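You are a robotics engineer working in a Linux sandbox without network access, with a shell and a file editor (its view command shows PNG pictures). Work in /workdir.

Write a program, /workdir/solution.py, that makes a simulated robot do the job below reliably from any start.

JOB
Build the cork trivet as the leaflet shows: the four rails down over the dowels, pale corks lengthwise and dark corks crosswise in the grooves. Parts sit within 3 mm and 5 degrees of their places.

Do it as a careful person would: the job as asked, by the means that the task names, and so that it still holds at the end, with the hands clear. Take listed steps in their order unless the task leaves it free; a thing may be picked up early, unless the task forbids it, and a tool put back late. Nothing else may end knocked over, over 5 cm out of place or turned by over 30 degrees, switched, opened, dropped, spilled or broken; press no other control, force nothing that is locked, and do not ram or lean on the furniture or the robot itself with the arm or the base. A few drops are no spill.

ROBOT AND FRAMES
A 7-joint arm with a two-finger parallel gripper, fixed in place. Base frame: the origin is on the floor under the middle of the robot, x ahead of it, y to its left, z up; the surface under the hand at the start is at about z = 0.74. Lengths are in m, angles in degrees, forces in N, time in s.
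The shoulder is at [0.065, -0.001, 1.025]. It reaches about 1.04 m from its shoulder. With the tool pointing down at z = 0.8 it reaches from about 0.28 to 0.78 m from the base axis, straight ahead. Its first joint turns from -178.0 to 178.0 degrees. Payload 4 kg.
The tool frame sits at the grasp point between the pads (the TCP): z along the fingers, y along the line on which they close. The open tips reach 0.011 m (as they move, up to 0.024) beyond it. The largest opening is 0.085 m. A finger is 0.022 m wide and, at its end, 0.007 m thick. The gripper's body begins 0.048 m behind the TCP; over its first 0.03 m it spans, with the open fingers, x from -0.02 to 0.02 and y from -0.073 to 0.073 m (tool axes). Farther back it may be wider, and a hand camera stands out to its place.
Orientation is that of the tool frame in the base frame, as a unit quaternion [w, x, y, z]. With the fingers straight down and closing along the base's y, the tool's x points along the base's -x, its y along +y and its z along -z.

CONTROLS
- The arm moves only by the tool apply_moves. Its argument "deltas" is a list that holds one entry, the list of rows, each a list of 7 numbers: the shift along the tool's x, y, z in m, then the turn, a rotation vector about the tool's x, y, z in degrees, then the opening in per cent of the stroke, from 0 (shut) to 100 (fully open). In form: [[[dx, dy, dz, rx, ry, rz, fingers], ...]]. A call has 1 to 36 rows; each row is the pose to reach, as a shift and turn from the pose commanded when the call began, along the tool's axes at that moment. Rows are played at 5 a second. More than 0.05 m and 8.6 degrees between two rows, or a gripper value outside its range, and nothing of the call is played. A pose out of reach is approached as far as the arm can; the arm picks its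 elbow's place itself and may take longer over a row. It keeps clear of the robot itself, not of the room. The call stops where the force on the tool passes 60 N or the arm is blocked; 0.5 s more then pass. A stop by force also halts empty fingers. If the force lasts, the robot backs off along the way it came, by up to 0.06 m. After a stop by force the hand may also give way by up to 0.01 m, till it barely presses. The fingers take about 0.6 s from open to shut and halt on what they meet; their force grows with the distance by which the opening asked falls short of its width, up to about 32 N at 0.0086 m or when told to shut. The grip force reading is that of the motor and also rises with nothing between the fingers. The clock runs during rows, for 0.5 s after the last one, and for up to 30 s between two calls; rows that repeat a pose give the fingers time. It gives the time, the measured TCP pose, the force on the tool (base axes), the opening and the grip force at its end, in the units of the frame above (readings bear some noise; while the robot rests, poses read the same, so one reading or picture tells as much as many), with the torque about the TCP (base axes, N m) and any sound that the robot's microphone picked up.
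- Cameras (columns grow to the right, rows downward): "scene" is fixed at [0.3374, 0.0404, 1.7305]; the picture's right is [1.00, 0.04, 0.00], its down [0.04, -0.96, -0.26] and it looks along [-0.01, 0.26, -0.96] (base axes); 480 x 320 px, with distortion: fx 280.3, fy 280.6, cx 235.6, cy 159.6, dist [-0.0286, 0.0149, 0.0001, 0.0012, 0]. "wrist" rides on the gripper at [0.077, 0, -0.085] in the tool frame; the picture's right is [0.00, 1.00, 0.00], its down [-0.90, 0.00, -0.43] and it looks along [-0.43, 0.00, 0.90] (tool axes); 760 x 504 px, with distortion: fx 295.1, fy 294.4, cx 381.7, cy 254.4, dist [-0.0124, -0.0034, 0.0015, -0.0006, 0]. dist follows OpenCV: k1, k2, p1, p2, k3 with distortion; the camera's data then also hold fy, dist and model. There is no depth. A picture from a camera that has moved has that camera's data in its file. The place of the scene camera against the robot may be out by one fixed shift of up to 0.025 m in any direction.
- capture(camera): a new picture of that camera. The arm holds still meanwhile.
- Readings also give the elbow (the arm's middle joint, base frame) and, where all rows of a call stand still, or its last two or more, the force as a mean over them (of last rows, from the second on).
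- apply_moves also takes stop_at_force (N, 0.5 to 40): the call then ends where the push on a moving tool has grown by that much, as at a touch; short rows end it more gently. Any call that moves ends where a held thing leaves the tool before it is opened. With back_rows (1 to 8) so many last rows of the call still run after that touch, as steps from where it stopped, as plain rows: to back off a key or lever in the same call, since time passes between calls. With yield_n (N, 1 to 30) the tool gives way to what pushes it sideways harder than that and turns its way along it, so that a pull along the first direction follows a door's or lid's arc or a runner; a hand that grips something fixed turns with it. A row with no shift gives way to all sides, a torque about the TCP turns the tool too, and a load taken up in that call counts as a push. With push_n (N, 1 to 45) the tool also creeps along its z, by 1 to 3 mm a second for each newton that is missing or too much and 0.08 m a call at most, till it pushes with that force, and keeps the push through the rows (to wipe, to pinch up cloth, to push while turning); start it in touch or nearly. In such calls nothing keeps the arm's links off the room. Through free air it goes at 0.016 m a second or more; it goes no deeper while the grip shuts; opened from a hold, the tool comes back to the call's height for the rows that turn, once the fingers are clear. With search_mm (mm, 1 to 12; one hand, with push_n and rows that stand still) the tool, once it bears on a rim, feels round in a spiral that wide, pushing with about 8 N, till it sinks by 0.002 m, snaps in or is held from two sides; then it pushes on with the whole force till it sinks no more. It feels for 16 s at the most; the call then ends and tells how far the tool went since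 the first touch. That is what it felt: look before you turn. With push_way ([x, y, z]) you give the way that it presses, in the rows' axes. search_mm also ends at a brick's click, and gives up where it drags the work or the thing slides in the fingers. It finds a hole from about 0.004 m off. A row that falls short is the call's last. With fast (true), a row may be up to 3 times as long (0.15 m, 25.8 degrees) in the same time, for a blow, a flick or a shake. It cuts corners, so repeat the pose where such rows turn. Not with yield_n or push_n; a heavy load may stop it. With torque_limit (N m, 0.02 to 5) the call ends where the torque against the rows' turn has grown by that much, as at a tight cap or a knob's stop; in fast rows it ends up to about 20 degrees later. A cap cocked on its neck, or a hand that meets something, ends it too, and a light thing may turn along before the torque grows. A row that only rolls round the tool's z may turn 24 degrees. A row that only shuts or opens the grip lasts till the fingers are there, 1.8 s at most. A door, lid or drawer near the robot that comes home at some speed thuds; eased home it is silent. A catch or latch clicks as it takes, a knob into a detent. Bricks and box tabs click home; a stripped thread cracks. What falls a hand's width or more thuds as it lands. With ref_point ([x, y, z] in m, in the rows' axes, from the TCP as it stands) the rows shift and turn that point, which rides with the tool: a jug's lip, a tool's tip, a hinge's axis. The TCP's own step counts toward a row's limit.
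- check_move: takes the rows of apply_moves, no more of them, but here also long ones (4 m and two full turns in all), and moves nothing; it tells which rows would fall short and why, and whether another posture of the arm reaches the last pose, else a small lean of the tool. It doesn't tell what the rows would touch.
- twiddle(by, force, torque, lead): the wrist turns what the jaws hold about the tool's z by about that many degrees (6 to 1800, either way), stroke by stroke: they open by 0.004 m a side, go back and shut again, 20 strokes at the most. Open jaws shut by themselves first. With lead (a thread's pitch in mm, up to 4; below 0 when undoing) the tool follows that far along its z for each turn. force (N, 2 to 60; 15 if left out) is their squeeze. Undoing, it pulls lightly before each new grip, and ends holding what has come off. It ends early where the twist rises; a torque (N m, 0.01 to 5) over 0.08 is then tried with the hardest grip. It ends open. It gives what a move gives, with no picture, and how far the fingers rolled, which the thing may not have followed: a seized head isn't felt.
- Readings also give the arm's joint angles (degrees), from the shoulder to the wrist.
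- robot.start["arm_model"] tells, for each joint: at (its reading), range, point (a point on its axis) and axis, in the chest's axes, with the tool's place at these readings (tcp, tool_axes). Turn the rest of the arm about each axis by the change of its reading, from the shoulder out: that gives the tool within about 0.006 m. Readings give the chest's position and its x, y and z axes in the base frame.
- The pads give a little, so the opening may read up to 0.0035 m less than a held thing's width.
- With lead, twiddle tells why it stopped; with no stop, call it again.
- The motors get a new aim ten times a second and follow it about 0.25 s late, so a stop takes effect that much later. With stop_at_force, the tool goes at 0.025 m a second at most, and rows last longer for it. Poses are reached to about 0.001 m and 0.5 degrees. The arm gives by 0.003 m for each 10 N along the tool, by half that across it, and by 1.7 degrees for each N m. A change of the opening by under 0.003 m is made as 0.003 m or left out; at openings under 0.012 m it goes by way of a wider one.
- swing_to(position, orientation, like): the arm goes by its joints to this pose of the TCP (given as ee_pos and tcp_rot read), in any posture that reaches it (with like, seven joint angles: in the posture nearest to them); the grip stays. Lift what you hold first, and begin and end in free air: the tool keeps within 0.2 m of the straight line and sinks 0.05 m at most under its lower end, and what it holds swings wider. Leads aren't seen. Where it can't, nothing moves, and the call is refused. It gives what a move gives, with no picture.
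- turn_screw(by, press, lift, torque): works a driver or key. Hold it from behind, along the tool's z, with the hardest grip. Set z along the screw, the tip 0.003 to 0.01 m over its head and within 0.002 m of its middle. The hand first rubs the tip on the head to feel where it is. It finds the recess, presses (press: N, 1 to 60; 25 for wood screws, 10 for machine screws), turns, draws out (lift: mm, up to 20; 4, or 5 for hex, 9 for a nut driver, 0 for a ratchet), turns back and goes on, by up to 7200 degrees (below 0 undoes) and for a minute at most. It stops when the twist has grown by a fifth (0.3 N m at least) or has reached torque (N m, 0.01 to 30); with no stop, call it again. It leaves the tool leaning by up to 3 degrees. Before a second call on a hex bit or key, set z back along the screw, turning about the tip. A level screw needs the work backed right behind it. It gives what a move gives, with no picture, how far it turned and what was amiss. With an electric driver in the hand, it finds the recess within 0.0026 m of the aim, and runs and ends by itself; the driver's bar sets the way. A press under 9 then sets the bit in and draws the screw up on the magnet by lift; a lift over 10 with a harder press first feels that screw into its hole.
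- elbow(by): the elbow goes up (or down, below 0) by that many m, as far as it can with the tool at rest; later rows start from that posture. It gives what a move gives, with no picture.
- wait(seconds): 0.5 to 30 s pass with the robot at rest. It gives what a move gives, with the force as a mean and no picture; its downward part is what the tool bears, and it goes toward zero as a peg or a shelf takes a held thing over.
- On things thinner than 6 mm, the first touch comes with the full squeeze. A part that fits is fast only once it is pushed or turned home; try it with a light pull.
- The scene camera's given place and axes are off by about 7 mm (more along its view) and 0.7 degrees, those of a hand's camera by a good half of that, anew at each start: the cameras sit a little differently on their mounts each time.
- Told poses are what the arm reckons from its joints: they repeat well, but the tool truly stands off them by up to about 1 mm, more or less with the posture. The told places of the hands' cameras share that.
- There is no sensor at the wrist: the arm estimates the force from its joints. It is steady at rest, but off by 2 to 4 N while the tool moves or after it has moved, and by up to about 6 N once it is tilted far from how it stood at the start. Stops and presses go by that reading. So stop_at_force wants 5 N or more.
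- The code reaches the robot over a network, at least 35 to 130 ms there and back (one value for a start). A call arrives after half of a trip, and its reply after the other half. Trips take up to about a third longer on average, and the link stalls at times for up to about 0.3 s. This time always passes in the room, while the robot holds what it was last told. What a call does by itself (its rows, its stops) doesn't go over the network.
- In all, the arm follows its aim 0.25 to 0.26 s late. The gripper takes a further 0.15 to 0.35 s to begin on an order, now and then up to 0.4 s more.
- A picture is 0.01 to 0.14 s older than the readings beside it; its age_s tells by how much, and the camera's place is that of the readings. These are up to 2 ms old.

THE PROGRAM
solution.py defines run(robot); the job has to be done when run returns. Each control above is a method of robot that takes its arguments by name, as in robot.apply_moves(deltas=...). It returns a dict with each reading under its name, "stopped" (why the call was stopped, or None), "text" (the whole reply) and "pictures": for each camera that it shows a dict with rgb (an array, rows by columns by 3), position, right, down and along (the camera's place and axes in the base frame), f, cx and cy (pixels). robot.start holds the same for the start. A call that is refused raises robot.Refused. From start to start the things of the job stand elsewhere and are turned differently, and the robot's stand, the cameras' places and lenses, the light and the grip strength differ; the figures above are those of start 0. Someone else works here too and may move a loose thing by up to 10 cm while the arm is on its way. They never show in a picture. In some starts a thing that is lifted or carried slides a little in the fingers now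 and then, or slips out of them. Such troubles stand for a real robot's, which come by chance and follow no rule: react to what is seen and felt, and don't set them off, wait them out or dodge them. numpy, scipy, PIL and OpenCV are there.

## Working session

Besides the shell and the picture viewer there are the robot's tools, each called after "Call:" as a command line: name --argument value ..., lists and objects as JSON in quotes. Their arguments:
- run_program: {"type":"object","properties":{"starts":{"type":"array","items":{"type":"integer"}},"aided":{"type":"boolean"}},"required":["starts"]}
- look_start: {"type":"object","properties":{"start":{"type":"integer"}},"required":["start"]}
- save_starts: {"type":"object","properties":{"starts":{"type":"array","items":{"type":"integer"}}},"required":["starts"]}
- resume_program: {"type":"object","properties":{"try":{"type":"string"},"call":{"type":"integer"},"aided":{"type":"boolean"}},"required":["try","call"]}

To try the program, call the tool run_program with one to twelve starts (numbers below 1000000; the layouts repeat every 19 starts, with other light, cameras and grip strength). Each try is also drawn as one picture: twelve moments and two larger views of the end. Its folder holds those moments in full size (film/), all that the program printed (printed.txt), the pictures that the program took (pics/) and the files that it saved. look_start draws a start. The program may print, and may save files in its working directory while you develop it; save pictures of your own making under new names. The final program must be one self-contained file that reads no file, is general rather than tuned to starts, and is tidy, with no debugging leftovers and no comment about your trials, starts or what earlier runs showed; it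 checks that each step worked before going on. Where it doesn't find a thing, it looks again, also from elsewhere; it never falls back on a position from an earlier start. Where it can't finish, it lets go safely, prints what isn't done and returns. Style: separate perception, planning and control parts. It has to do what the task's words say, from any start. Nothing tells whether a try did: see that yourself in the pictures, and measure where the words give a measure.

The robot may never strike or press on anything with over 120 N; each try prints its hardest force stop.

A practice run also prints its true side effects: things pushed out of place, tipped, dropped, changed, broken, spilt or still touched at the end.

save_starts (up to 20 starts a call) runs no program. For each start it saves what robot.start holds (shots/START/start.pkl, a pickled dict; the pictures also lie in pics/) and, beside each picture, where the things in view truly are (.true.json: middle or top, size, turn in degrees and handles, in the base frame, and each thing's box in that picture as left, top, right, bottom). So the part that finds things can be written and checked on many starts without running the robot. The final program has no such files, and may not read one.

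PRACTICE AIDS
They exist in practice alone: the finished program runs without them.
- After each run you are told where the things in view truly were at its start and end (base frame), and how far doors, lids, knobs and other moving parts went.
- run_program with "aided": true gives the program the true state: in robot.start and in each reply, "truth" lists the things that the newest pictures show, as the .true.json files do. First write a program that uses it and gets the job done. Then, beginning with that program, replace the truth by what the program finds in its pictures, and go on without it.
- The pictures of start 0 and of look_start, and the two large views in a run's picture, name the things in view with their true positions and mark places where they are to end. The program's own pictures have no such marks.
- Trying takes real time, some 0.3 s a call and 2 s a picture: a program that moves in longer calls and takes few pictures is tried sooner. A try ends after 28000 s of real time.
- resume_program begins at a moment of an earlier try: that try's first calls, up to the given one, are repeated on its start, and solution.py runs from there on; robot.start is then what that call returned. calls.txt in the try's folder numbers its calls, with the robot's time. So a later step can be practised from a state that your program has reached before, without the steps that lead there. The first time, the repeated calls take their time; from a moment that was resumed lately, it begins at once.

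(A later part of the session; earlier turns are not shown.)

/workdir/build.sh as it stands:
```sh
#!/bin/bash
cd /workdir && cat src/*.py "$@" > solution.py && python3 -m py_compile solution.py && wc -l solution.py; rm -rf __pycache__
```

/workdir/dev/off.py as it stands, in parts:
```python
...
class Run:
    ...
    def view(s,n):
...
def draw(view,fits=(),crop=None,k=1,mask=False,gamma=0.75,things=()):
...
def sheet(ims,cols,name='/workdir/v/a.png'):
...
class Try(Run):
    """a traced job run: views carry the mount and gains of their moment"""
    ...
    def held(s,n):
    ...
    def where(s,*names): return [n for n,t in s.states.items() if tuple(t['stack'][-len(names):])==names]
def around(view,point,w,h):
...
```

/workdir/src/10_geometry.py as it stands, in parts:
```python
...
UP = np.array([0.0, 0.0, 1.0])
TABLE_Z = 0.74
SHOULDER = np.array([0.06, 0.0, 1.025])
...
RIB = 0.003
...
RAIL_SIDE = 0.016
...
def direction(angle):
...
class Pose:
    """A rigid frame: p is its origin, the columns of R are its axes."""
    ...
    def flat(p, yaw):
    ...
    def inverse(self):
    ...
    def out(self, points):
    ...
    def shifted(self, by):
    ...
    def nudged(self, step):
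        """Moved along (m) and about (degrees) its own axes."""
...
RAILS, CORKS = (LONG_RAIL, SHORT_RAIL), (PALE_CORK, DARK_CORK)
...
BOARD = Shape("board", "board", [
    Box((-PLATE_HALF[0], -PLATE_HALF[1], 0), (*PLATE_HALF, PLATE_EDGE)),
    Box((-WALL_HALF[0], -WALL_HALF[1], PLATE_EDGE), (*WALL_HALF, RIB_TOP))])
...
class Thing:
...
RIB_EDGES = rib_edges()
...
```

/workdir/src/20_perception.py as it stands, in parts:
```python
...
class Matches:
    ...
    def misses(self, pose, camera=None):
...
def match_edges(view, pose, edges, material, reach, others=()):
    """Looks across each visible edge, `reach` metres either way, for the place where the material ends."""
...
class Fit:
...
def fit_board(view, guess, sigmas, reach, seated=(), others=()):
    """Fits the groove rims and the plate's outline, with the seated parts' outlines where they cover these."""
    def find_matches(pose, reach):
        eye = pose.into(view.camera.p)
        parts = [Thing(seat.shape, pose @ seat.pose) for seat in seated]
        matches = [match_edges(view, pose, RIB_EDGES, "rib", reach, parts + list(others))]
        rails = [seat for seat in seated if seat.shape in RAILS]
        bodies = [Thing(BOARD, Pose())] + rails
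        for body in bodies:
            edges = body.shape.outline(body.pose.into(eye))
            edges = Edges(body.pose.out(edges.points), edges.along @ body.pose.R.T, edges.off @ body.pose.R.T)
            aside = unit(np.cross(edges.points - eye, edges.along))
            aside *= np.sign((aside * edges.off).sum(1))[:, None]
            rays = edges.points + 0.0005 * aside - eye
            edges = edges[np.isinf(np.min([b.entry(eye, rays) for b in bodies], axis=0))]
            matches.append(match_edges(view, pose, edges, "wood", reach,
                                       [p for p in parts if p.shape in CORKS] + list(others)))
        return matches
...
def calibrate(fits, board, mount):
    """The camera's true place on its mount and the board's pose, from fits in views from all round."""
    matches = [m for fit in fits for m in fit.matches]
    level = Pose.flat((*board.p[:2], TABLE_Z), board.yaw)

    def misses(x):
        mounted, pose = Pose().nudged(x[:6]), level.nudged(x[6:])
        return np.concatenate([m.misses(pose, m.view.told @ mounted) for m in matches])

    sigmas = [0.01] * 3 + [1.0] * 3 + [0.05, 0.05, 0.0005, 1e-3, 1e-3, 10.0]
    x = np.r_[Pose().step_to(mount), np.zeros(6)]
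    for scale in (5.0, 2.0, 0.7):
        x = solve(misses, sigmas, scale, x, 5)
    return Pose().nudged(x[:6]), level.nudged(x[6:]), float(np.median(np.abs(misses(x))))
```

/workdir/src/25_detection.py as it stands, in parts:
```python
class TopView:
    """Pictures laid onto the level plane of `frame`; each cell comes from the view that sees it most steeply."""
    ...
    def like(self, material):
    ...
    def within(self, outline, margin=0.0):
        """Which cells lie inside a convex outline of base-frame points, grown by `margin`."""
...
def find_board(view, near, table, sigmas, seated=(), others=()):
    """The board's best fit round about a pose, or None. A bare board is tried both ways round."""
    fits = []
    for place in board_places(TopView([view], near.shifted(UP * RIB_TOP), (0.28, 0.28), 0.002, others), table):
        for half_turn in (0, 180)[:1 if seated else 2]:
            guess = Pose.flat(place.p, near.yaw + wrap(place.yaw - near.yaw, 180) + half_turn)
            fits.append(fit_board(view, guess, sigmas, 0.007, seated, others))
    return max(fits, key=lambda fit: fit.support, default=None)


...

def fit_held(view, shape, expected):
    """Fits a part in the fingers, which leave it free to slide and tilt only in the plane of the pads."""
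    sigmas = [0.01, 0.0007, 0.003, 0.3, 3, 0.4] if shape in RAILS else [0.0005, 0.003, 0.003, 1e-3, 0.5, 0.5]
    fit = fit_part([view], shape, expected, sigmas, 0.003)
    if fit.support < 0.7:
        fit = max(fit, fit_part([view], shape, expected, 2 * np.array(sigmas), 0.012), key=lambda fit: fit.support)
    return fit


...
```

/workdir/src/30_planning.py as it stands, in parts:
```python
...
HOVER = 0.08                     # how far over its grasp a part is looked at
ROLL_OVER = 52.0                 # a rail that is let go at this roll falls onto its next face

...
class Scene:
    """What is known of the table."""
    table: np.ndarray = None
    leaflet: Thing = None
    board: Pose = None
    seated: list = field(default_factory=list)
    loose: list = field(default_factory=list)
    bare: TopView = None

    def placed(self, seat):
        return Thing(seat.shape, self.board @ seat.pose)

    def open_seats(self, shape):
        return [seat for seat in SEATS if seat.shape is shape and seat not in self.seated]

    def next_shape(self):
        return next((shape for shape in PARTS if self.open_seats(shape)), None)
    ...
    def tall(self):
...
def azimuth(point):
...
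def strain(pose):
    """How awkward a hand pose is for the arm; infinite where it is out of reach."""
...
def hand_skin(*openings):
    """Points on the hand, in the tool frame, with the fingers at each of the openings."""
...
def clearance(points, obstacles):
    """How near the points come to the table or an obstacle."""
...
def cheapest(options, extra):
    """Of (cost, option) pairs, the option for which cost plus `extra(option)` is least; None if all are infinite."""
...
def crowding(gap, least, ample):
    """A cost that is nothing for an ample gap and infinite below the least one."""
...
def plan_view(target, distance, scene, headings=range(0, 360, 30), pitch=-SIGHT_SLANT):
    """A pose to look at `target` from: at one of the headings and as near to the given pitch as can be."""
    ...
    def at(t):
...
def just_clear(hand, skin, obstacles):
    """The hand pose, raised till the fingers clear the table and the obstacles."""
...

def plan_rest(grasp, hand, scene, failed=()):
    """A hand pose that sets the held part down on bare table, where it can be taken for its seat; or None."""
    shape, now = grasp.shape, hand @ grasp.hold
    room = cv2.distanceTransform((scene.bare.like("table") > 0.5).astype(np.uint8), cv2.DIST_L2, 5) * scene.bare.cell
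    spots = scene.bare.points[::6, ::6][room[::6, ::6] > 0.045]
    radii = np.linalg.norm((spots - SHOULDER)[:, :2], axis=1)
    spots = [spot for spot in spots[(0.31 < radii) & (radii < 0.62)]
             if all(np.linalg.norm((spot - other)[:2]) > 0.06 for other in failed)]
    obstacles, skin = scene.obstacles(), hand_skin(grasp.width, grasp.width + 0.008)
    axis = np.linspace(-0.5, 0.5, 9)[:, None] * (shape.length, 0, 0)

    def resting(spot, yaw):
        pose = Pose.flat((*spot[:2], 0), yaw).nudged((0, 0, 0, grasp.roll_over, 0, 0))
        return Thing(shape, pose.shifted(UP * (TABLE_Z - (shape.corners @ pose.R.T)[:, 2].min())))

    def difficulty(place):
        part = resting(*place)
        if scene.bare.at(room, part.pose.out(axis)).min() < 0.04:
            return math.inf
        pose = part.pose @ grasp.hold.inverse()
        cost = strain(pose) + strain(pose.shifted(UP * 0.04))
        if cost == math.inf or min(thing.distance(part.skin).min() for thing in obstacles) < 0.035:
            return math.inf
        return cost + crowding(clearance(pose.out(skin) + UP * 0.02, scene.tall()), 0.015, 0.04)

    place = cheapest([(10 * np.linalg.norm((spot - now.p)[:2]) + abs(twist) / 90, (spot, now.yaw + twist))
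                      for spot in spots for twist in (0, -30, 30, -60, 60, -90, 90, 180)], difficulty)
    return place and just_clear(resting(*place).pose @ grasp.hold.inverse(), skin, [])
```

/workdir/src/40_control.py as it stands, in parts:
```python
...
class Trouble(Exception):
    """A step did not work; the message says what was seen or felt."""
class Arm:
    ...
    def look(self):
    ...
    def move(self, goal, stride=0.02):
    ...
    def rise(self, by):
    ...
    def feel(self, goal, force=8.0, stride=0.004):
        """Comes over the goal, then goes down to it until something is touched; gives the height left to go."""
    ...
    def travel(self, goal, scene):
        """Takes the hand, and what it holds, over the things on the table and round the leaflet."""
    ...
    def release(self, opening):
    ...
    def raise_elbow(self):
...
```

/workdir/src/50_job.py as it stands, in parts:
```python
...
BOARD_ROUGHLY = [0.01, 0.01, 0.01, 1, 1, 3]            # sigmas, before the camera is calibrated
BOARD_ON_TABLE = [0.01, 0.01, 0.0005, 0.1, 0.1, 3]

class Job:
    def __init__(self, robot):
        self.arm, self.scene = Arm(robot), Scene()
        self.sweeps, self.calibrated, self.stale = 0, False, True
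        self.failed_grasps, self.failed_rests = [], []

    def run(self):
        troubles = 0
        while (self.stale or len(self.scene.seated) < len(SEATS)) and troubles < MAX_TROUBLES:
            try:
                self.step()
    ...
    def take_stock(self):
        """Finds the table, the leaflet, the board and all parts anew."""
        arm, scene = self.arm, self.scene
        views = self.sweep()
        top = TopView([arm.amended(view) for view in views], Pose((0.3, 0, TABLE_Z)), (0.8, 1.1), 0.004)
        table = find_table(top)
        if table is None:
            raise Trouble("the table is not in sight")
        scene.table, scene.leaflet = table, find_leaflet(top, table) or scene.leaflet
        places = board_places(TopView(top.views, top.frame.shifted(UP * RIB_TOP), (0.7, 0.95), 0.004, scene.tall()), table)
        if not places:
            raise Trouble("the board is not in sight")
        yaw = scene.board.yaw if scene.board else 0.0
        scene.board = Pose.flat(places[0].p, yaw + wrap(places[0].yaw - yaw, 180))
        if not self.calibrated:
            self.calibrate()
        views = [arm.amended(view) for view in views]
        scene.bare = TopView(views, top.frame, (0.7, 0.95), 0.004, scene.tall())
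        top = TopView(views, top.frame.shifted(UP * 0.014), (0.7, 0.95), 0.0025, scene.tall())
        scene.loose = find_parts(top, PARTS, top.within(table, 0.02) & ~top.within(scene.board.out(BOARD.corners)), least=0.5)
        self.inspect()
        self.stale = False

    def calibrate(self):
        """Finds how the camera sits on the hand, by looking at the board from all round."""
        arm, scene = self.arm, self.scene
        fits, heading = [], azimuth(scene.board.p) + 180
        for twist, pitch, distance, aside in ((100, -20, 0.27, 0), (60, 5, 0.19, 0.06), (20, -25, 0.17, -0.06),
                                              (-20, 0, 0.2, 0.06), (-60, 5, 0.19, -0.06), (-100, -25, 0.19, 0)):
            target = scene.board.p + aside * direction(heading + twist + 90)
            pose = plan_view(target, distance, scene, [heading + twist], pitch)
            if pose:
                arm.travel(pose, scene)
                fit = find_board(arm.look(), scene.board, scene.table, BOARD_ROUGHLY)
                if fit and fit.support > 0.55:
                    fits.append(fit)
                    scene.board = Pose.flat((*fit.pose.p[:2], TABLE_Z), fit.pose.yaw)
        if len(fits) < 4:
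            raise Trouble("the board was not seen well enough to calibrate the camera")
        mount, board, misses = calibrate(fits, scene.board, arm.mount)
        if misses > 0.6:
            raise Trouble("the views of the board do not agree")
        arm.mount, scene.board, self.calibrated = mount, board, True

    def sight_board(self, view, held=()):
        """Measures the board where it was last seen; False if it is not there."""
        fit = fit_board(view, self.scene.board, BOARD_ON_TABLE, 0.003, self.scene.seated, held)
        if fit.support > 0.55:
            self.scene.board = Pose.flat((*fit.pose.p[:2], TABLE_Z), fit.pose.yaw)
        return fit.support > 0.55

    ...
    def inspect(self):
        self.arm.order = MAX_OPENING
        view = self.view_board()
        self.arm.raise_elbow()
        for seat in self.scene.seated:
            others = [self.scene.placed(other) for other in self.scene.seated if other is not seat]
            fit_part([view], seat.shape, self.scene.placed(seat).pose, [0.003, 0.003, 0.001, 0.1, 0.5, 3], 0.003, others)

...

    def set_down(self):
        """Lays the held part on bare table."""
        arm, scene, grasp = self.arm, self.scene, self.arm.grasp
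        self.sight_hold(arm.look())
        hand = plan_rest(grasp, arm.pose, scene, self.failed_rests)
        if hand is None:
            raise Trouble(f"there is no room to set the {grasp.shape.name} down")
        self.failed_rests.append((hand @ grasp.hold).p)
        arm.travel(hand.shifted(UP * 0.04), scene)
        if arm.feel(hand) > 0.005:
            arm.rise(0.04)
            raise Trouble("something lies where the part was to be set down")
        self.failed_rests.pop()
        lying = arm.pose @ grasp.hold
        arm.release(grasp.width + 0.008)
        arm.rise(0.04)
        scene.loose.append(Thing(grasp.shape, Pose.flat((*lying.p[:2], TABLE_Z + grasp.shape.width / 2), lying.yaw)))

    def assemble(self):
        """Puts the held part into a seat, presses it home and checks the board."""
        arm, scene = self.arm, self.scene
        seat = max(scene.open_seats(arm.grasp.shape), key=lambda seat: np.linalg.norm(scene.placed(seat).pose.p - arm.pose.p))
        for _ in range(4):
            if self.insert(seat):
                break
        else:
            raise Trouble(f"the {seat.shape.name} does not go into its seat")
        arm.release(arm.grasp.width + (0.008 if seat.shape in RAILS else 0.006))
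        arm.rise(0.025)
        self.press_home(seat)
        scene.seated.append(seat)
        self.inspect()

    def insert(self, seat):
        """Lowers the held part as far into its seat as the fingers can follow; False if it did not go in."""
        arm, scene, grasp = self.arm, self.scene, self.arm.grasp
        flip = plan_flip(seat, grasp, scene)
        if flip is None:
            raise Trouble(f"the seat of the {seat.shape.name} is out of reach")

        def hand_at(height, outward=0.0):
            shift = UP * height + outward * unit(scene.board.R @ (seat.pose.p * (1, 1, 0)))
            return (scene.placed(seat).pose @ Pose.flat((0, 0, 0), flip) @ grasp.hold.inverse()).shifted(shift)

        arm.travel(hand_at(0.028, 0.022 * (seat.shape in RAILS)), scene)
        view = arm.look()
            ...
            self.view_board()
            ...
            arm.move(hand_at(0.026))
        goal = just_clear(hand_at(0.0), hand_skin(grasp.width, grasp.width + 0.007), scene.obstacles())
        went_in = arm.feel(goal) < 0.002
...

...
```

View /workdir/v/a.png

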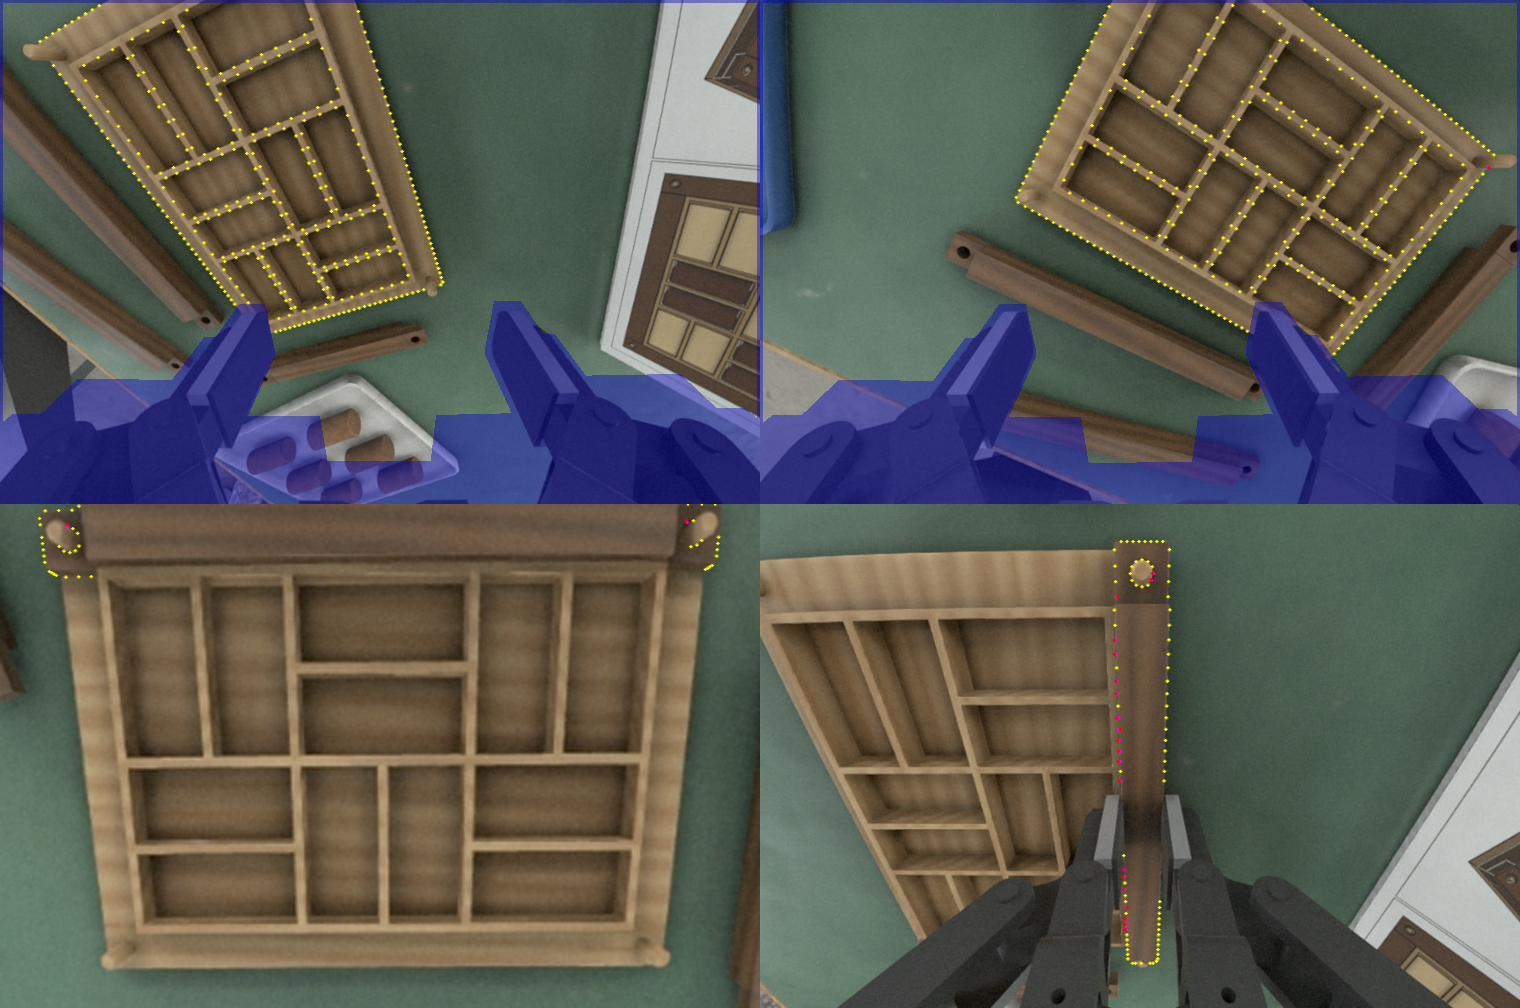

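```bash
cd /workdir && cat > dev/ed.py <<'E'
import os; os.chdir('/workdir')
def sub(f,a,b,n=1):
    f=[x for x in ('src/'+g for g in os.listdir('src')) if x.startswith('src/'+f)][0] if f.isdigit() else f
    s=open(f).read(); assert a in s,(f,a); open(f,'w').write(s.replace(a,b,n))
def swap(f,start,end,new):
    """replace from `start` up to (not including) `end`"""
    f=[x for x in ('src/'+g for g in os.listdir('src')) if x.startswith('src/'+f)][0]
    s=open(f).read(); i=s.index(start); j=s.index(end,i+1) if end else len(s); open(f,'w').write(s[:i]+new+s[j:])
E
python3 - <<'E'
exec(open('/workdir/dev/ed.py').read())
sub('20','''        matches = [match_edges(view, pose, RIB_EDGES, "rib", reach, parts + list(others))]
''','''        matches = [match_edges(view, pose, RIB_EDGES, "rib", reach, parts + list(others))] if reach <= RIB else []
''')
sub('20','''    return Pose().nudged(x[:6]), level.nudged(x[6:]), float(np.median(np.abs(misses(x))))''','''    mount, board = Pose().nudged(x[:6]), level.nudged(x[6:])
    return mount, board, max(
        np.median(np.abs(np.concatenate([m.misses(board, m.view.told @ mount) for m in fit.matches]))) for fit in fits)''')
sub('20','''    """The camera's true place on its mount and the board's pose, from fits in views from all round."""''','''    """From fits in views from all round: the camera's place on its mount, the board's pose, the worst miss."""''')
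sub('25','fits.append(fit_board(view, guess, sigmas, 0.007, seated, others))','fits.append(fit_board(view, guess, sigmas, 0.01, seated, others))')
sub('30','''    bare: TopView = None
''','''    grid: TopView = None
    room: np.ndarray = None     # for each cell of the grid, how far the bare table reaches round it
''')
swap('30','def plan_rest(',None,'''def plan_rest(grasp, hand, scene, failed=()):
    """A hand pose that sets the held part down on bare table, where it can be taken for its seat; or None."""
    shape, now = grasp.shape, hand @ grasp.hold
    spots = scene.grid.points[::5, ::5][scene.room[::5, ::5] > 0.03]
    radii = np.linalg.norm((spots - SHOULDER)[:, :2], axis=1)
    spots = [spot for spot in spots[(0.31 < radii) & (radii < 0.62)]
             if all(np.linalg.norm((spot - other)[:2]) > 0.04 for other in failed)]
    obstacles, skin = scene.obstacles(), hand_skin(grasp.width, grasp.width + RELEASE)
    axis = np.linspace(-0.5, 0.5, 9)[:, None] * (shape.length, 0, 0)

    def resting(spot, yaw):
        pose = Pose.flat((*spot[:2], 0), yaw).nudged((0, 0, 0, grasp.roll_over, 0, 0))
        return Thing(shape, pose.shifted(UP * (TABLE_Z - (shape.corners @ pose.R.T)[:, 2].min())))

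    def difficulty(place):
        part = resting(*place)
        pose = part.pose @ grasp.hold.inverse()
        cost = crowding(scene.grid.at(scene.room, part.pose.out(axis)).min(), 0.018, 0.05)
        if cost < math.inf:
            cost += strain(pose) + strain(pose.shifted(UP * 0.04))
        if cost < math.inf:
            points = pose.out(skin)
            cost += crowding(min(thing.distance(part.skin).min() for thing in obstacles), 0.012, 0.04)
            cost += crowding(clearance(points + UP * 0.02, scene.tall()), 0.015, 0.04)
            cost += 6 * (scene.grid.at(scene.room, points[points[:, 2] < TABLE_Z + 0.032]).min() < 0.006)
            cost += 6 * (min(thing.distance(points[points[:, 2] < TABLE_Z + 0.04]).min() for thing in obstacles) < 0.01)
        return cost

    place = cheapest([(10 * np.linalg.norm((spot - now.p)[:2]) + abs(twist) / 120, (spot, now.yaw + twist))
                      for spot in spots for twist in range(-180, 180, 30)], difficulty)
    return place and just_clear(resting(*place).pose @ grasp.hold.inverse(), skin, [])
''')
sub('30','''ROLL_OVER = 52.0 ''','''RELEASE = 0.007                  # how far the fingers open beyond a part's width to let it go
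ROLL_OVER = 52.0 ''')
sub('25','''def fit_held(''','''def find_room(top, parts):
    """For each cell, how far it is from anything but bare table and the given rails."""
    free = top.like("table") > 0.5
    for part in parts:
        if part.shape in RAILS and part.pose.p[2] < TABLE_Z + RAIL_SIDE / 2 + 0.002:
            free |= top.within(part.skin, 0.012)
    free = cv2.morphologyEx(free.astype(np.uint8), cv2.MORPH_CLOSE, np.ones((3, 3)))
    return cv2.distanceTransform(free, cv2.DIST_L2, 5) * top.cell


def fit_held(''')
sub('50','''        scene.bare = TopView(views, top.frame, (0.7, 0.95), 0.004, scene.tall())
''','''        scene.grid = TopView(views, top.frame, (0.7, 0.95), 0.004, scene.tall())
''')
sub('50','''        self.inspect()
        self.stale = False''','''        scene.room = find_room(scene.grid, scene.loose)
        self.inspect()
        self.stale = False''')
swap('50','    def calibrate(self):','    def sight_board(','''    def calibrate(self):
        """Finds how the camera sits on the hand, by looking at the board from all round."""
        arm, scene = self.arm, self.scene
        arm.mount, fits, heading = Pose(), [], azimuth(scene.board.p) + 180
        for twist, pitch, distance, aside in CALIBRATION_VIEWS:
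            target = scene.board.p + aside * direction(heading + twist + 90)
            pose = plan_view(target, distance, scene, [heading + twist], pitch)
            if pose is None:
                continue
            arm.travel(pose, scene)
            fit = find_board(arm.look(), scene.board, scene.table, BOARD_ROUGHLY)
            arm.raise_elbow()
            if fit and fit.support > 0.65:
                fits.append(fit)
                arm.mount, scene.board, miss = calibrate(fits, fit.pose, arm.mount)
                if miss > 0.6:
                    raise Trouble("the views of the board do not agree")
        if len(fits) < 4:
            raise Trouble("the board was not seen well enough to calibrate the camera")
        self.calibrated = True

''')
sub('50','''

class Job:''','''CALIBRATION_VIEWS = [            # twist, pitch, distance, shift to the side
    (100, -15, 0.27, 0), (60, 0, 0.21, 0.07), (20, -28, 0.2, -0.07),
    (-20, 0, 0.21, 0.07), (-60, 0, 0.21, -0.07), (-100, -25, 0.2, 0)]


class Job:''')
swap('50','    def set_down(self):','    def assemble(','''    def set_down(self):
        """Lays the held part on bare table; a rail that is not right way up is tipped onto its next face."""
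        arm, scene, grasp = self.arm, self.scene, self.arm.grasp
        hand = plan_rest(grasp, arm.pose, scene, self.failed_rests)
        if hand is None:
            raise Trouble(f"there is no room to set the {grasp.shape.name} down")
        self.failed_rests.append((hand @ grasp.hold).p)
        arm.travel(hand.shifted(UP * 0.03), scene)
        if arm.feel(hand) > 0.008:
            arm.rise(0.03)
            raise Trouble("something lies where the part was to be set down")
        self.failed_rests.pop()
        lying = arm.pose @ grasp.hold
        arm.release(grasp.width + RELEASE)
        arm.move(arm.pose.nudged((0, 0, -0.03, 0, 0, 0)), 0.01)
        middle = lying.p - np.sign(grasp.roll_over) * RAIL_SIDE / 2 * direction(lying.yaw + 90)
        scene.loose.append(Thing(grasp.shape, Pose.flat((*middle[:2], TABLE_Z + grasp.shape.width / 2), lying.yaw)))

''')
sub('50','arm.release(arm.grasp.width + (0.008 if seat.shape in RAILS else 0.006))','arm.release(arm.grasp.width + RELEASE)')
sub('50','hand_skin(grasp.width, grasp.width + 0.007)','hand_skin(grasp.width, grasp.width + RELEASE)')
sub('50','''for other in self.scene.seated if other is not seat]
''','''for other in self.scene.seated if other is not seat] + [Thing(BOARD, self.scene.board)]
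''')
E
./build.sh dev/hooks.py
```

```text
1558 solution.py
```

Call:
run_program --starts '[0]' --aided true

```text
start 0: the program ran to its end; ended at 479 s after 304 calls; force stops 0; side effects: none; picture: runs/010_start0/film.png
truly, at the start (base frame, m): trivet board middle [0.347, 0.417, 0.752], turned -45.0 degrees; pale trivet cork middle [-0.012, 0.553, 0.756], turned 60.0 degrees; pale trivet cork middle [0.014, 0.604, 0.756], turned 63.0 degrees; pale trivet cork middle [0.04, 0.655, 0.756], turned 66.0 degrees; pale trivet cork middle [0.064, 0.514, 0.756], turned 60.0 degrees; pale trivet cork middle [0.09, 0.565, 0.756], turned 63.0 degrees; pale trivet cork middle [0.115, 0.616, 0.756], turned 66.0 degrees; dark trivet cork middle [0.42, 0.136, 0.756], turned 148.0 degrees; dark trivet cork middle [0.469, 0.109, 0.756], turned 151.0 degrees; dark trivet cork middle [0.519, 0.081, 0.756], turned 154.0 degrees; dark trivet cork middle [0.461, 0.211, 0.756], turned 148.0 degrees; dark trivet cork middle [0.511, 0.183, 0.756], turned 151.0 degrees; dark trivet cork middle [0.56, 0.155, 0.756], turned 154.0 degrees; long frame rail middle [0.231, 0.279, 0.748], turned -33.0 degrees; long frame rail middle [0.256, 0.355, 0.748], turned -42.0 degrees; short frame rail middle [0.307, 0.585, 0.748], turned 62.0 degrees
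truly, at the end (base frame, m): trivet board middle [0.346, 0.417, 0.752], turned -45.0 degrees; pale trivet cork middle [0.297, 0.446, 0.76], turned 45.0 degrees; pale trivet cork middle [0.356, 0.427, 0.76], turned 45.0 degrees; pale trivet cork middle [0.279, 0.426, 0.76], turned 45.0 degrees; pale trivet cork middle [0.356, 0.349, 0.76], turned 45.0 degrees; pale trivet cork middle [0.376, 0.368, 0.76], turned 45.0 degrees; pale trivet cork middle [0.376, 0.446, 0.76], turned 45.0 degrees; dark trivet cork middle [0.317, 0.408, 0.76], turned -45.0 degrees; dark trivet cork middle [0.337, 0.388, 0.76], turned -45.0 degrees; dark trivet cork middle [0.416, 0.388, 0.76], turned -45.0 degrees; dark trivet cork middle [0.318, 0.486, 0.76], turned -45.0 degrees; dark trivet cork middle [0.337, 0.466, 0.76], turned -45.0 degrees; dark trivet cork middle [0.397, 0.408, 0.76], turned -45.0 degrees; long frame rail middle [0.3, 0.37, 0.756], turned -45.0 degrees; long frame rail middle [0.393, 0.463, 0.756], turned -45.0 degrees; short frame rail middle [0.413, 0.351, 0.756], turned 45.0 degrees
The trivet is built.
```

View /workdir/runs/010_start0/film.png

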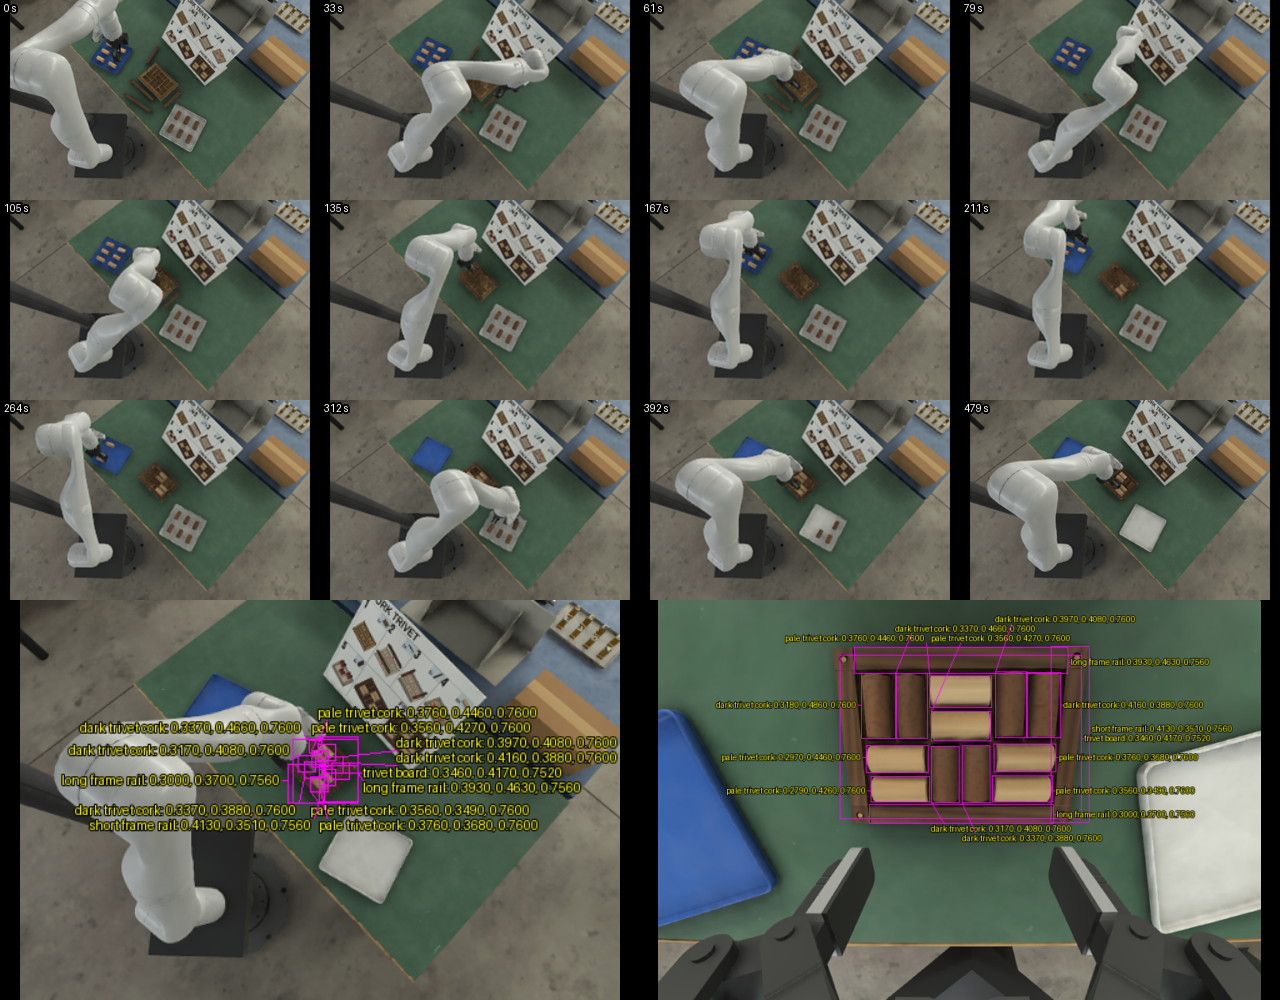

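```bash
cd /workdir && grep -E "find_board|calibrate|fit_loose|on_dowels|feel left|elbow|!!|REFUSED" runs/010_start0/trace.txt | cut -c1-150 | head -120; echo; awk '/> insert/{f=1} /> press_home/{f=0} f && /fit_/' runs/010_start0/trace.txt | cut -c1-120
```

```text
  18   > calibrate
  21    find_board 0.97/0.98 [1.35, -0.1, 8.23, -0.16, 0.13, -2.03] (0.27s)
  21    calibrate ([-0.06, -1.5, 8.01, -0.19, 0.12, 0.02], [0.3459, 0.4172, 0.74], -44.73, np.float64(0.09974211648218886)) (0.03s)
  23    find_board 0.99/0.99 [0.65, 0.57, -0.36, -0.32, -0.19, 0.0] (0.25s)
  24    elbow  t=39 [0.4248, 0.4162, 0.8606] j [58, 43, 16, 80, -13, 59, 76] g 0.0852 F [0.8, 0.2, -0.2] None ['out of reach, approached as far as the
  24    calibrate ([-0.4, 0.39, 8.34, -0.02, 0.0, 0.53], [0.3468, 0.4164, 0.74], -45.24, np.float64(0.1581587189462668)) (0.05s)
  26    find_board 0.96/0.99 [0.09, -1.0, -0.32, 0.06, -0.24, -0.0] (0.27s)
  26    calibrate ([-0.56, -0.12, 7.79, -0.03, 0.06, 0.27], [0.3463, 0.4166, 0.7402], -44.97, np.float64(0.2385807322923091)) (0.07s)
  28    find_board 0.98/0.98 [-0.21, 0.2, -0.42, -0.17, 0.07, -0.02] (0.26s)
  29    elbow  t=45 [0.3586, 0.3395, 0.8607] j [59, 32, 16, 102, -11, 48, -2] g 0.0852 F [-0.2, 1.6, -0.5] None ['out of reach, approached as far as t
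  29    calibrate ([-0.29, -0.05, 7.55, -0.04, 0.04, 0.2], [0.3464, 0.4166, 0.7404], -44.92, np.float64(0.28482604889155666)) (0.09s)
  31    find_board 0.99/0.98 [0.14, 0.6, 0.16, -0.24, -0.12, 0.01] (0.26s)
  32    elbow  t=49 [0.3172, 0.4892, 0.8609] j [71, 43, 16, 79, -12, 60, -58] g 0.0852 F [0.3, 1.1, -0.7] None ['out of reach, approached as far as th
  32    calibrate ([0.07, -0.48, 8.18, -0.11, -0.05, 0.29], [0.3465, 0.4166, 0.7397], -45.03, np.float64(0.34925714070162184)) (0.11s)
  34    find_board 0.99/0.98 [0.45, 0.13, 0.17, -0.11, -0.16, -0.04] (0.26s)
  35    elbow  t=53 [0.2885, 0.473, 0.8245] j [89, 52, 24, 76, 4, 66, -118] g 0.0852 F [0.0, 1.3, 0.2] None ['out of reach, approached as far as the a
  35    calibrate ([0.2, -0.24, 7.43, -0.12, -0.04, 0.23], [0.3466, 0.4165, 0.7405], -44.99, np.float64(0.37381868811509433)) (0.13s)
  39    fit_loose long rail 0.99/0.95 [0.13, -0.86, 0.15, -1.22, -0.14, 0.17] z 0.7479 (0.03s)
  41   feel left 0.0000 (0.01s)
  47    feel left 0.0000 (0.01s)
  48    on_dowels (np.True_, [-0.12, -0.27, 2.44, -2.66, -0.03, 179.95]) (0.00s)
  52    feel left 0.0070 (0.01s)
  57    fit_loose long rail 0.99/0.95 [-0.71, -0.46, 0.09, 1.0, -0.1, -0.1] z 0.7480 (0.03s)
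  59   feel left 0.0000 (0.01s)
  65    feel left 0.0000 (0.01s)
  66    on_dowels (np.True_, [0.46, -0.02, 3.47, 0.33, -0.07, 179.75]) (0.00s)
  70    feel left 0.0071 (0.01s)
  75    fit_loose short rail 1.00/0.97 [0.11, -0.28, -0.49, -0.98, -0.07, -0.01] z 0.7476 (0.03s)
  77   feel left 0.0000 (0.01s)
  83    feel left 0.0000 (0.01s)
  84    on_dowels (np.True_, [0.27, 0.07, 0.34, -0.1, 0.68, -0.03]) (0.00s)
  88    feel left 0.0067 (0.01s)
  93    fit_loose short rail 1.00/0.97 [-2.91, 0.4, 0.08, 178.91, -0.15, -0.09] z 0.7480 (0.11s)
  95   feel left 0.0000 (0.01s)
 101    feel left 0.0000 (0.01s)
 102    on_dowels (np.True_, [0.1, -0.01, 1.91, 0.32, 0.15, 0.12]) (0.00s)
 106    feel left 0.0067 (0.01s)
 111    fit_loose pale cork 1.00/0.96 [-0.72, -1.06, 2.64, 0.0, 0.0, -0.07] z 0.7571 (0.02s)
 113   feel left 0.0000 (0.01s)
 118    feel left 0.0000 (0.01s)
 122    feel left 0.0071 (0.01s)
 127    fit_loose pale cork 1.00/0.96 [-0.64, -1.41, 2.19, -0.0, 0.0, -0.01] z 0.7568 (0.02s)
 129   feel left 0.0000 (0.01s)
 134    feel left 0.0000 (0.01s)
 138    feel left 0.0069 (0.01s)
 143    fit_loose pale cork 1.00/0.96 [-0.84, -1.17, 1.99, -0.0, 0.0, 0.12] z 0.7570 (0.02s)
 145   feel left 0.0000 (0.01s)
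 150    feel left 0.0000 (0.01s)
 154    feel left 0.0068 (0.01s)
 159    fit_loose pale cork 1.00/1.00 [0.2, -0.99, 0.27, -0.0, 0.01, 0.01] z 0.7566 (0.02s)
 161   feel left 0.0000 (0.01s)
 166    feel left 0.0000 (0.01s)
 170    feel left 0.0068 (0.01s)
 175    fit_loose pale cork 1.00/1.00 [0.16, -1.05, 0.62, -0.0, 0.0, 0.13] z 0.7573 (0.02s)
 177   feel left 0.0000 (0.01s)
 182    feel left 0.0000 (0.01s)
 186    feel left 0.0066 (0.01s)
 191    fit_loose pale cork 1.00/0.89 [0.29, -1.47, 1.32, 0.0, -0.0, 0.28] z 0.7576 (0.02s)
 193   feel left 0.0000 (0.01s)
 198    feel left 0.0000 (0.01s)
 202    feel left 0.0067 (0.01s)
 207    fit_loose dark cork 1.00/1.00 [-0.07, -0.27, 0.32, 0.0, -0.0, 0.35] z 0.7556 (0.02s)
 209   feel left 0.0000 (0.01s)
 215    feel left 0.0000 (0.01s)
 219    feel left 0.0071 (0.01s)
 224    fit_loose dark cork 1.00/1.00 [-0.09, -0.19, 0.53, -0.0, 0.0, 0.37] z 0.7555 (0.02s)
 226   feel left 0.0000 (0.01s)
 231    feel left 0.0000 (0.01s)
 235    feel left 0.0069 (0.01s)
 240    fit_loose dark cork 1.00/1.00 [0.08, -0.4, 1.57, -0.0, 0.0, 0.19] z 0.7559 (0.02s)
 242   feel left 0.0000 (0.01s)
 248    feel left 0.0000 (0.01s)
 252    feel left 0.0070 (0.01s)
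 257    fit_loose dark cork 1.00/1.00 [-0.18, -0.08, 0.74, 0.0, -0.0, 0.41] z 0.7556 (0.02s)
 259   feel left 0.0000 (0.01s)
 264    feel left 0.0000 (0.01s)
 268    feel left 0.0071 (0.01s)
 273    fit_loose dark cork 1.00/1.00 [-0.0, -0.24, 1.08, -0.0, 0.01, 0.24] z 0.7555 (0.02s)
 275   feel left 0.0000 (0.01s)
 280    feel left 0.0000 (0.01s)
 284    feel left 0.0071 (0.01s)
 289    fit_loose dark cork 1.00/1.00 [0.14, -0.19, 1.18, -0.0, 0.0, 0.08] z 0.7556 (0.02s)
 291   feel left 0.0000 (0.01s)
 296    feel left 0.0000 (0.01s)
 300    feel left 0.0070 (0.01s)

  45    fit_part long rail 1.00/1.00 [0.1, -0.68, 0.26, 0.02, -0.4, -0.03] (0.02s)
  45    fit_board 0.90/0.98 [0.11, 0.75, 0.32, -0.17, -0.1, 0.01] (0.03s)
  48    fit_part long rail 0.86/0.71 [0.57, -0.21, 0.11, 0.04, 1.88, -0.1] (0.02s)
  48    fit_board 0.71/1.00 [-0.0, -0.05, 0.03, -0.1, -0.15, 0.1] (0.03s)
  63    fit_part long rail 0.92/0.93 [0.21, -0.49, 0.18, -0.02, 0.46, 0.15] (0.02s)
  63    fit_board 0.76/0.93 [-0.1, 0.43, 0.17, -0.12, -0.06, 0.05] (0.04s)
  66    fit_part long rail 0.85/0.71 [-0.24, -0.26, 0.64, -0.03, -0.05, -0.14] (0.02s)
  66    fit_board 0.81/0.98 [-0.03, 0.19, -0.04, -0.12, -0.01, -0.05] (0.04s)
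  81    fit_part short rail 0.97/0.93 [-0.86, -0.57, -2.13, 0.02, 1.5, 0.01] (0.02s)
  81    fit_board 0.96/0.91 [0.36, 0.56, 0.06, 0.02, -0.12, 0.06] (0.06s)
  84    fit_part short rail 0.90/0.89 [-0.01, 0.1, -0.57, -0.0, 0.37, -0.0] (0.02s)
  84    fit_board 0.97/0.86 [-0.34, -0.07, 0.14, -0.01, -0.06, -0.05] (0.05s)
  99    fit_part short rail 0.97/0.96 [0.02, -0.52, -1.25, 0.03, 0.17, 0.06] (0.02s)
  99    fit_board 0.84/0.98 [-0.3, 0.7, 0.14, 0.04, 0.01, -0.04] (0.07s)
 102    fit_part short rail 0.78/0.89 [-0.3, -0.42, 0.13, 0.03, -0.04, 0.05] (0.02s)
 102    fit_board 0.78/0.95 [0.3, -0.21, 0.03, 0.03, 0.01, 0.02] (0.07s)
 117    fit_part pale cork 1.00/0.62 [-0.33, -0.01, -2.01, -0.0, 0.18, -0.22] (0.01s)
 117    fit_board 0.93/0.86 [-0.42, 0.09, -0.36, 0.08, 0.03, 0.09] (0.09s)
 133    fit_part pale cork 1.00/0.25 [0.07, 0.24, -1.0, -0.0, -0.14, 0.2] (0.01s)
 133    fit_part pale cork 1.00/0.38 [-0.95, 0.24, -1.01, -0.0, -0.14, 0.27] (0.02s)
 133    fit_board 0.78/0.90 [0.08, 0.21, -0.42, 0.1, -0.02, -0.05] (0.08s)
 149    fit_part pale cork 1.00/0.25 [-0.23, 0.59, -1.51, -0.0, 0.01, -0.06] (0.01s)
 149    fit_part pale cork 0.98/0.50 [-0.44, 0.69, -1.65, -0.0, -0.0, -0.11] (0.02s)
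 149    fit_board 0.90/0.90 [-0.0, 0.11, -0.67, 0.0, -0.03, 0.07] (0.09s)
 165    fit_part pale cork 0.98/0.25 [-0.14, -0.26, -1.11, 0.0, -0.03, 0.11] (0.01s)
 165    fit_part pale cork 1.00/0.25 [-0.29, -0.19, -1.2, -0.0, 0.02, 0.19] (0.02s)
 165    fit_board 0.81/0.85 [-0.25, -0.17, -0.78, -0.02, -0.02, 0.06] (0.09s)
 181    fit_part pale cork 1.00/0.25 [0.14, 0.23, -1.73, -0.0, 0.1, -0.1] (0.01s)
 181    fit_part pale cork 0.98/0.00 [0.0, -8.74, 13.29, 0.0, 0.45, -0.13] (0.02s)
 181    fit_board 0.83/0.83 [0.06, 0.41, -0.37, 0.03, 0.02, 0.05] (0.08s)
 197    fit_part pale cork 1.00/0.25 [0.06, 0.37, -2.09, 0.0, 0.09, -0.11] (0.01s)
 197    fit_part pale cork 1.00/0.25 [0.07, 0.4, -2.13, -0.0, 0.13, -0.12] (0.02s)
 197    fit_board 0.71/0.93 [0.19, 0.4, -0.37, 0.06, 0.03, 0.0] (0.09s)
 214    fit_part dark cork 0.90/0.25 [-0.36, 0.85, -1.29, -0.0, -0.02, 0.03] (0.01s)
 214    fit_part dark cork 0.83/0.38 [-0.59, 0.89, -1.35, -0.0, -0.02, 0.03] (0.02s)
 214    fit_board 0.58/0.85 [0.15, 0.62, -0.31, 0.03, -0.13, -0.04] (0.09s)
 230    fit_part dark cork 1.00/0.50 [-0.28, 1.06, -3.24, -0.0, 0.08, -0.1] (0.02s)
 230    fit_board 0.65/0.91 [-0.17, 0.58, -0.5, 0.02, -0.09, -0.05] (0.11s)
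 247    fit_part dark cork 0.94/0.12 [-0.13, 0.9, -1.03, -0.0, 0.09, -0.13] (0.01s)
 247    fit_part dark cork 0.92/0.38 [-0.59, 1.2, -1.48, -0.0, 0.05, -0.19] (0.02s)
 247    fit_board 0.66/0.88 [-0.1, 0.45, -0.55, -0.03, -0.06, -0.1] (0.09s)
 263    fit_part dark cork 1.00/0.12 [0.05, 1.59, -0.57, -0.0, -0.12, 0.14] (0.01s)
 263    fit_part dark cork 0.98/0.12 [-0.86, 1.68, -0.69, -0.0, -0.17, 0.12] (0.02s)
 263    fit_board 0.68/0.62 [0.18, 0.41, -0.7, 0.0, -0.06, -0.14] (0.09s)
 279    fit_part dark cork 0.98/0.00 [0.0, 0.92, 0.7, -0.0, 0.11, -0.06] (0.01s)
 279    fit_part dark cork 0.98/0.00 [0.0, 0.92, 0.7, 0.0, 0.26, 0.0] (0.02s)
 279    fit_board 0.67/0.71 [-0.41, 0.43, -0.51, 0.0, -0.07, -0.05] (0.09s)
 295    fit_part dark cork 1.00/0.00 [0.0, 1.46, 0.02, -0.0, 0.1, -0.11] (0.01s)
 295    fit_part dark cork 1.00/0.00 [0.0, 1.48, -0.0, -0.0, 0.15, -0.11] (0.02s)
 295    fit_board 0.67/0.70 [-0.34, 0.39, -0.6, 0.02, -0.03, 0.03] (0.09s)
```

```bash
cd /workdir && tail -19 runs/010_start0/trace.txt | cut -c1-110; cat > dev/t4.py <<'E'
exec(open('/workdir/dev/off.py').read())
R=Try('010_start0'); ims=[]
for n in (214,263):
    v=R.view(n); sc=R.scene(n); f=fit_board(v,sc.board,BOARD_ON_TABLE,0.003,sc.seated,[R.held(n)]); ims.append(draw(v,[f]))
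ins=R.where('inspect','view_board'); print(ins)
for n in (ins[8],ins[-1]):
    v=R.view(n); sc=R.scene(n); f=fit_board(v,sc.board,BOARD_ON_TABLE,0.003,sc.seated); ims.append(draw(v,[f],around(v,sc.board.p-UP*0+0,380,280),2))
sheet(ims,2)
E
python3 dev/t4.py
```

```text
 303     fit_board 0.67/0.62 [0.26, -0.36, -0.99, -0.05, -0.03, 0.0] (0.10s)
 303    fit_part long rail 1.00/0.12 [1.48, -0.41, -0.09, -0.0, -0.02, 0.04] (0.02s)
 303    fit_part long rail 1.00/0.25 [-0.67, 0.16, -0.3, 0.0, 0.01, -0.15] (0.02s)
 303    fit_part short rail 0.98/0.93 [0.1, 0.04, -1.09, 0.0, 0.03, -0.13] (0.02s)
 303    fit_part short rail 0.92/0.89 [0.38, 0.1, -0.82, -0.0, 0.01, 0.06] (0.02s)
 303    fit_part pale cork 1.00/1.00 [-0.42, 0.16, -0.15, -0.0, 0.04, 0.01] (0.02s)
 303    fit_part pale cork 1.00/0.93 [-1.18, 0.07, -0.04, 0.0, 0.03, -0.44] (0.02s)
 303    fit_part pale cork 1.00/1.00 [0.12, -0.42, 0.3, 0.0, -0.01, 0.23] (0.02s)
 303    fit_part pale cork 1.00/0.89 [-0.04, -0.14, 0.14, -0.0, -0.01, -0.11] (0.02s)
 303    fit_part pale cork 1.00/1.00 [0.72, -0.51, 0.22, -0.0, -0.04, -0.11] (0.02s)
 303    fit_part pale cork 1.00/0.93 [1.55, 0.24, -0.07, -0.0, -0.03, -0.25] (0.02s)
 303    fit_part dark cork 1.00/0.87 [0.52, -0.39, -0.12, 0.0, 0.03, -0.1] (0.02s)
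 303    fit_part dark cork 0.67/1.00 [-0.0, 0.05, -0.47, -0.0, 0.07, 0.38] (0.02s)
 303    fit_part dark cork 1.00/1.00 [0.12, 0.67, -0.96, -0.0, -0.04, -0.15] (0.02s)
 303    fit_part dark cork 1.00/1.00 [0.49, 0.45, -0.45, 0.0, -0.01, 0.09] (0.02s)
 303    fit_part dark cork 1.00/1.00 [1.62, -0.53, -0.42, -0.0, 0.03, 0.25] (0.02s)
 303    fit_part dark cork 1.00/1.00 [0.9, -0.42, 0.07, -0.0, 0.05, 0.14] (0.02s)
 303  > finish
 304   apply_moves 2 t=479 [0.3048, 0.3743, 0.8807] j [54, 24, -6, 112, 9, 33, -21] g 0.0852 F [-0.5, 1.4, -2.
[37, 55, 73, 91, 109, 125, 141, 157, 173, 189, 205, 222, 238, 255, 271, 287, 303]
```

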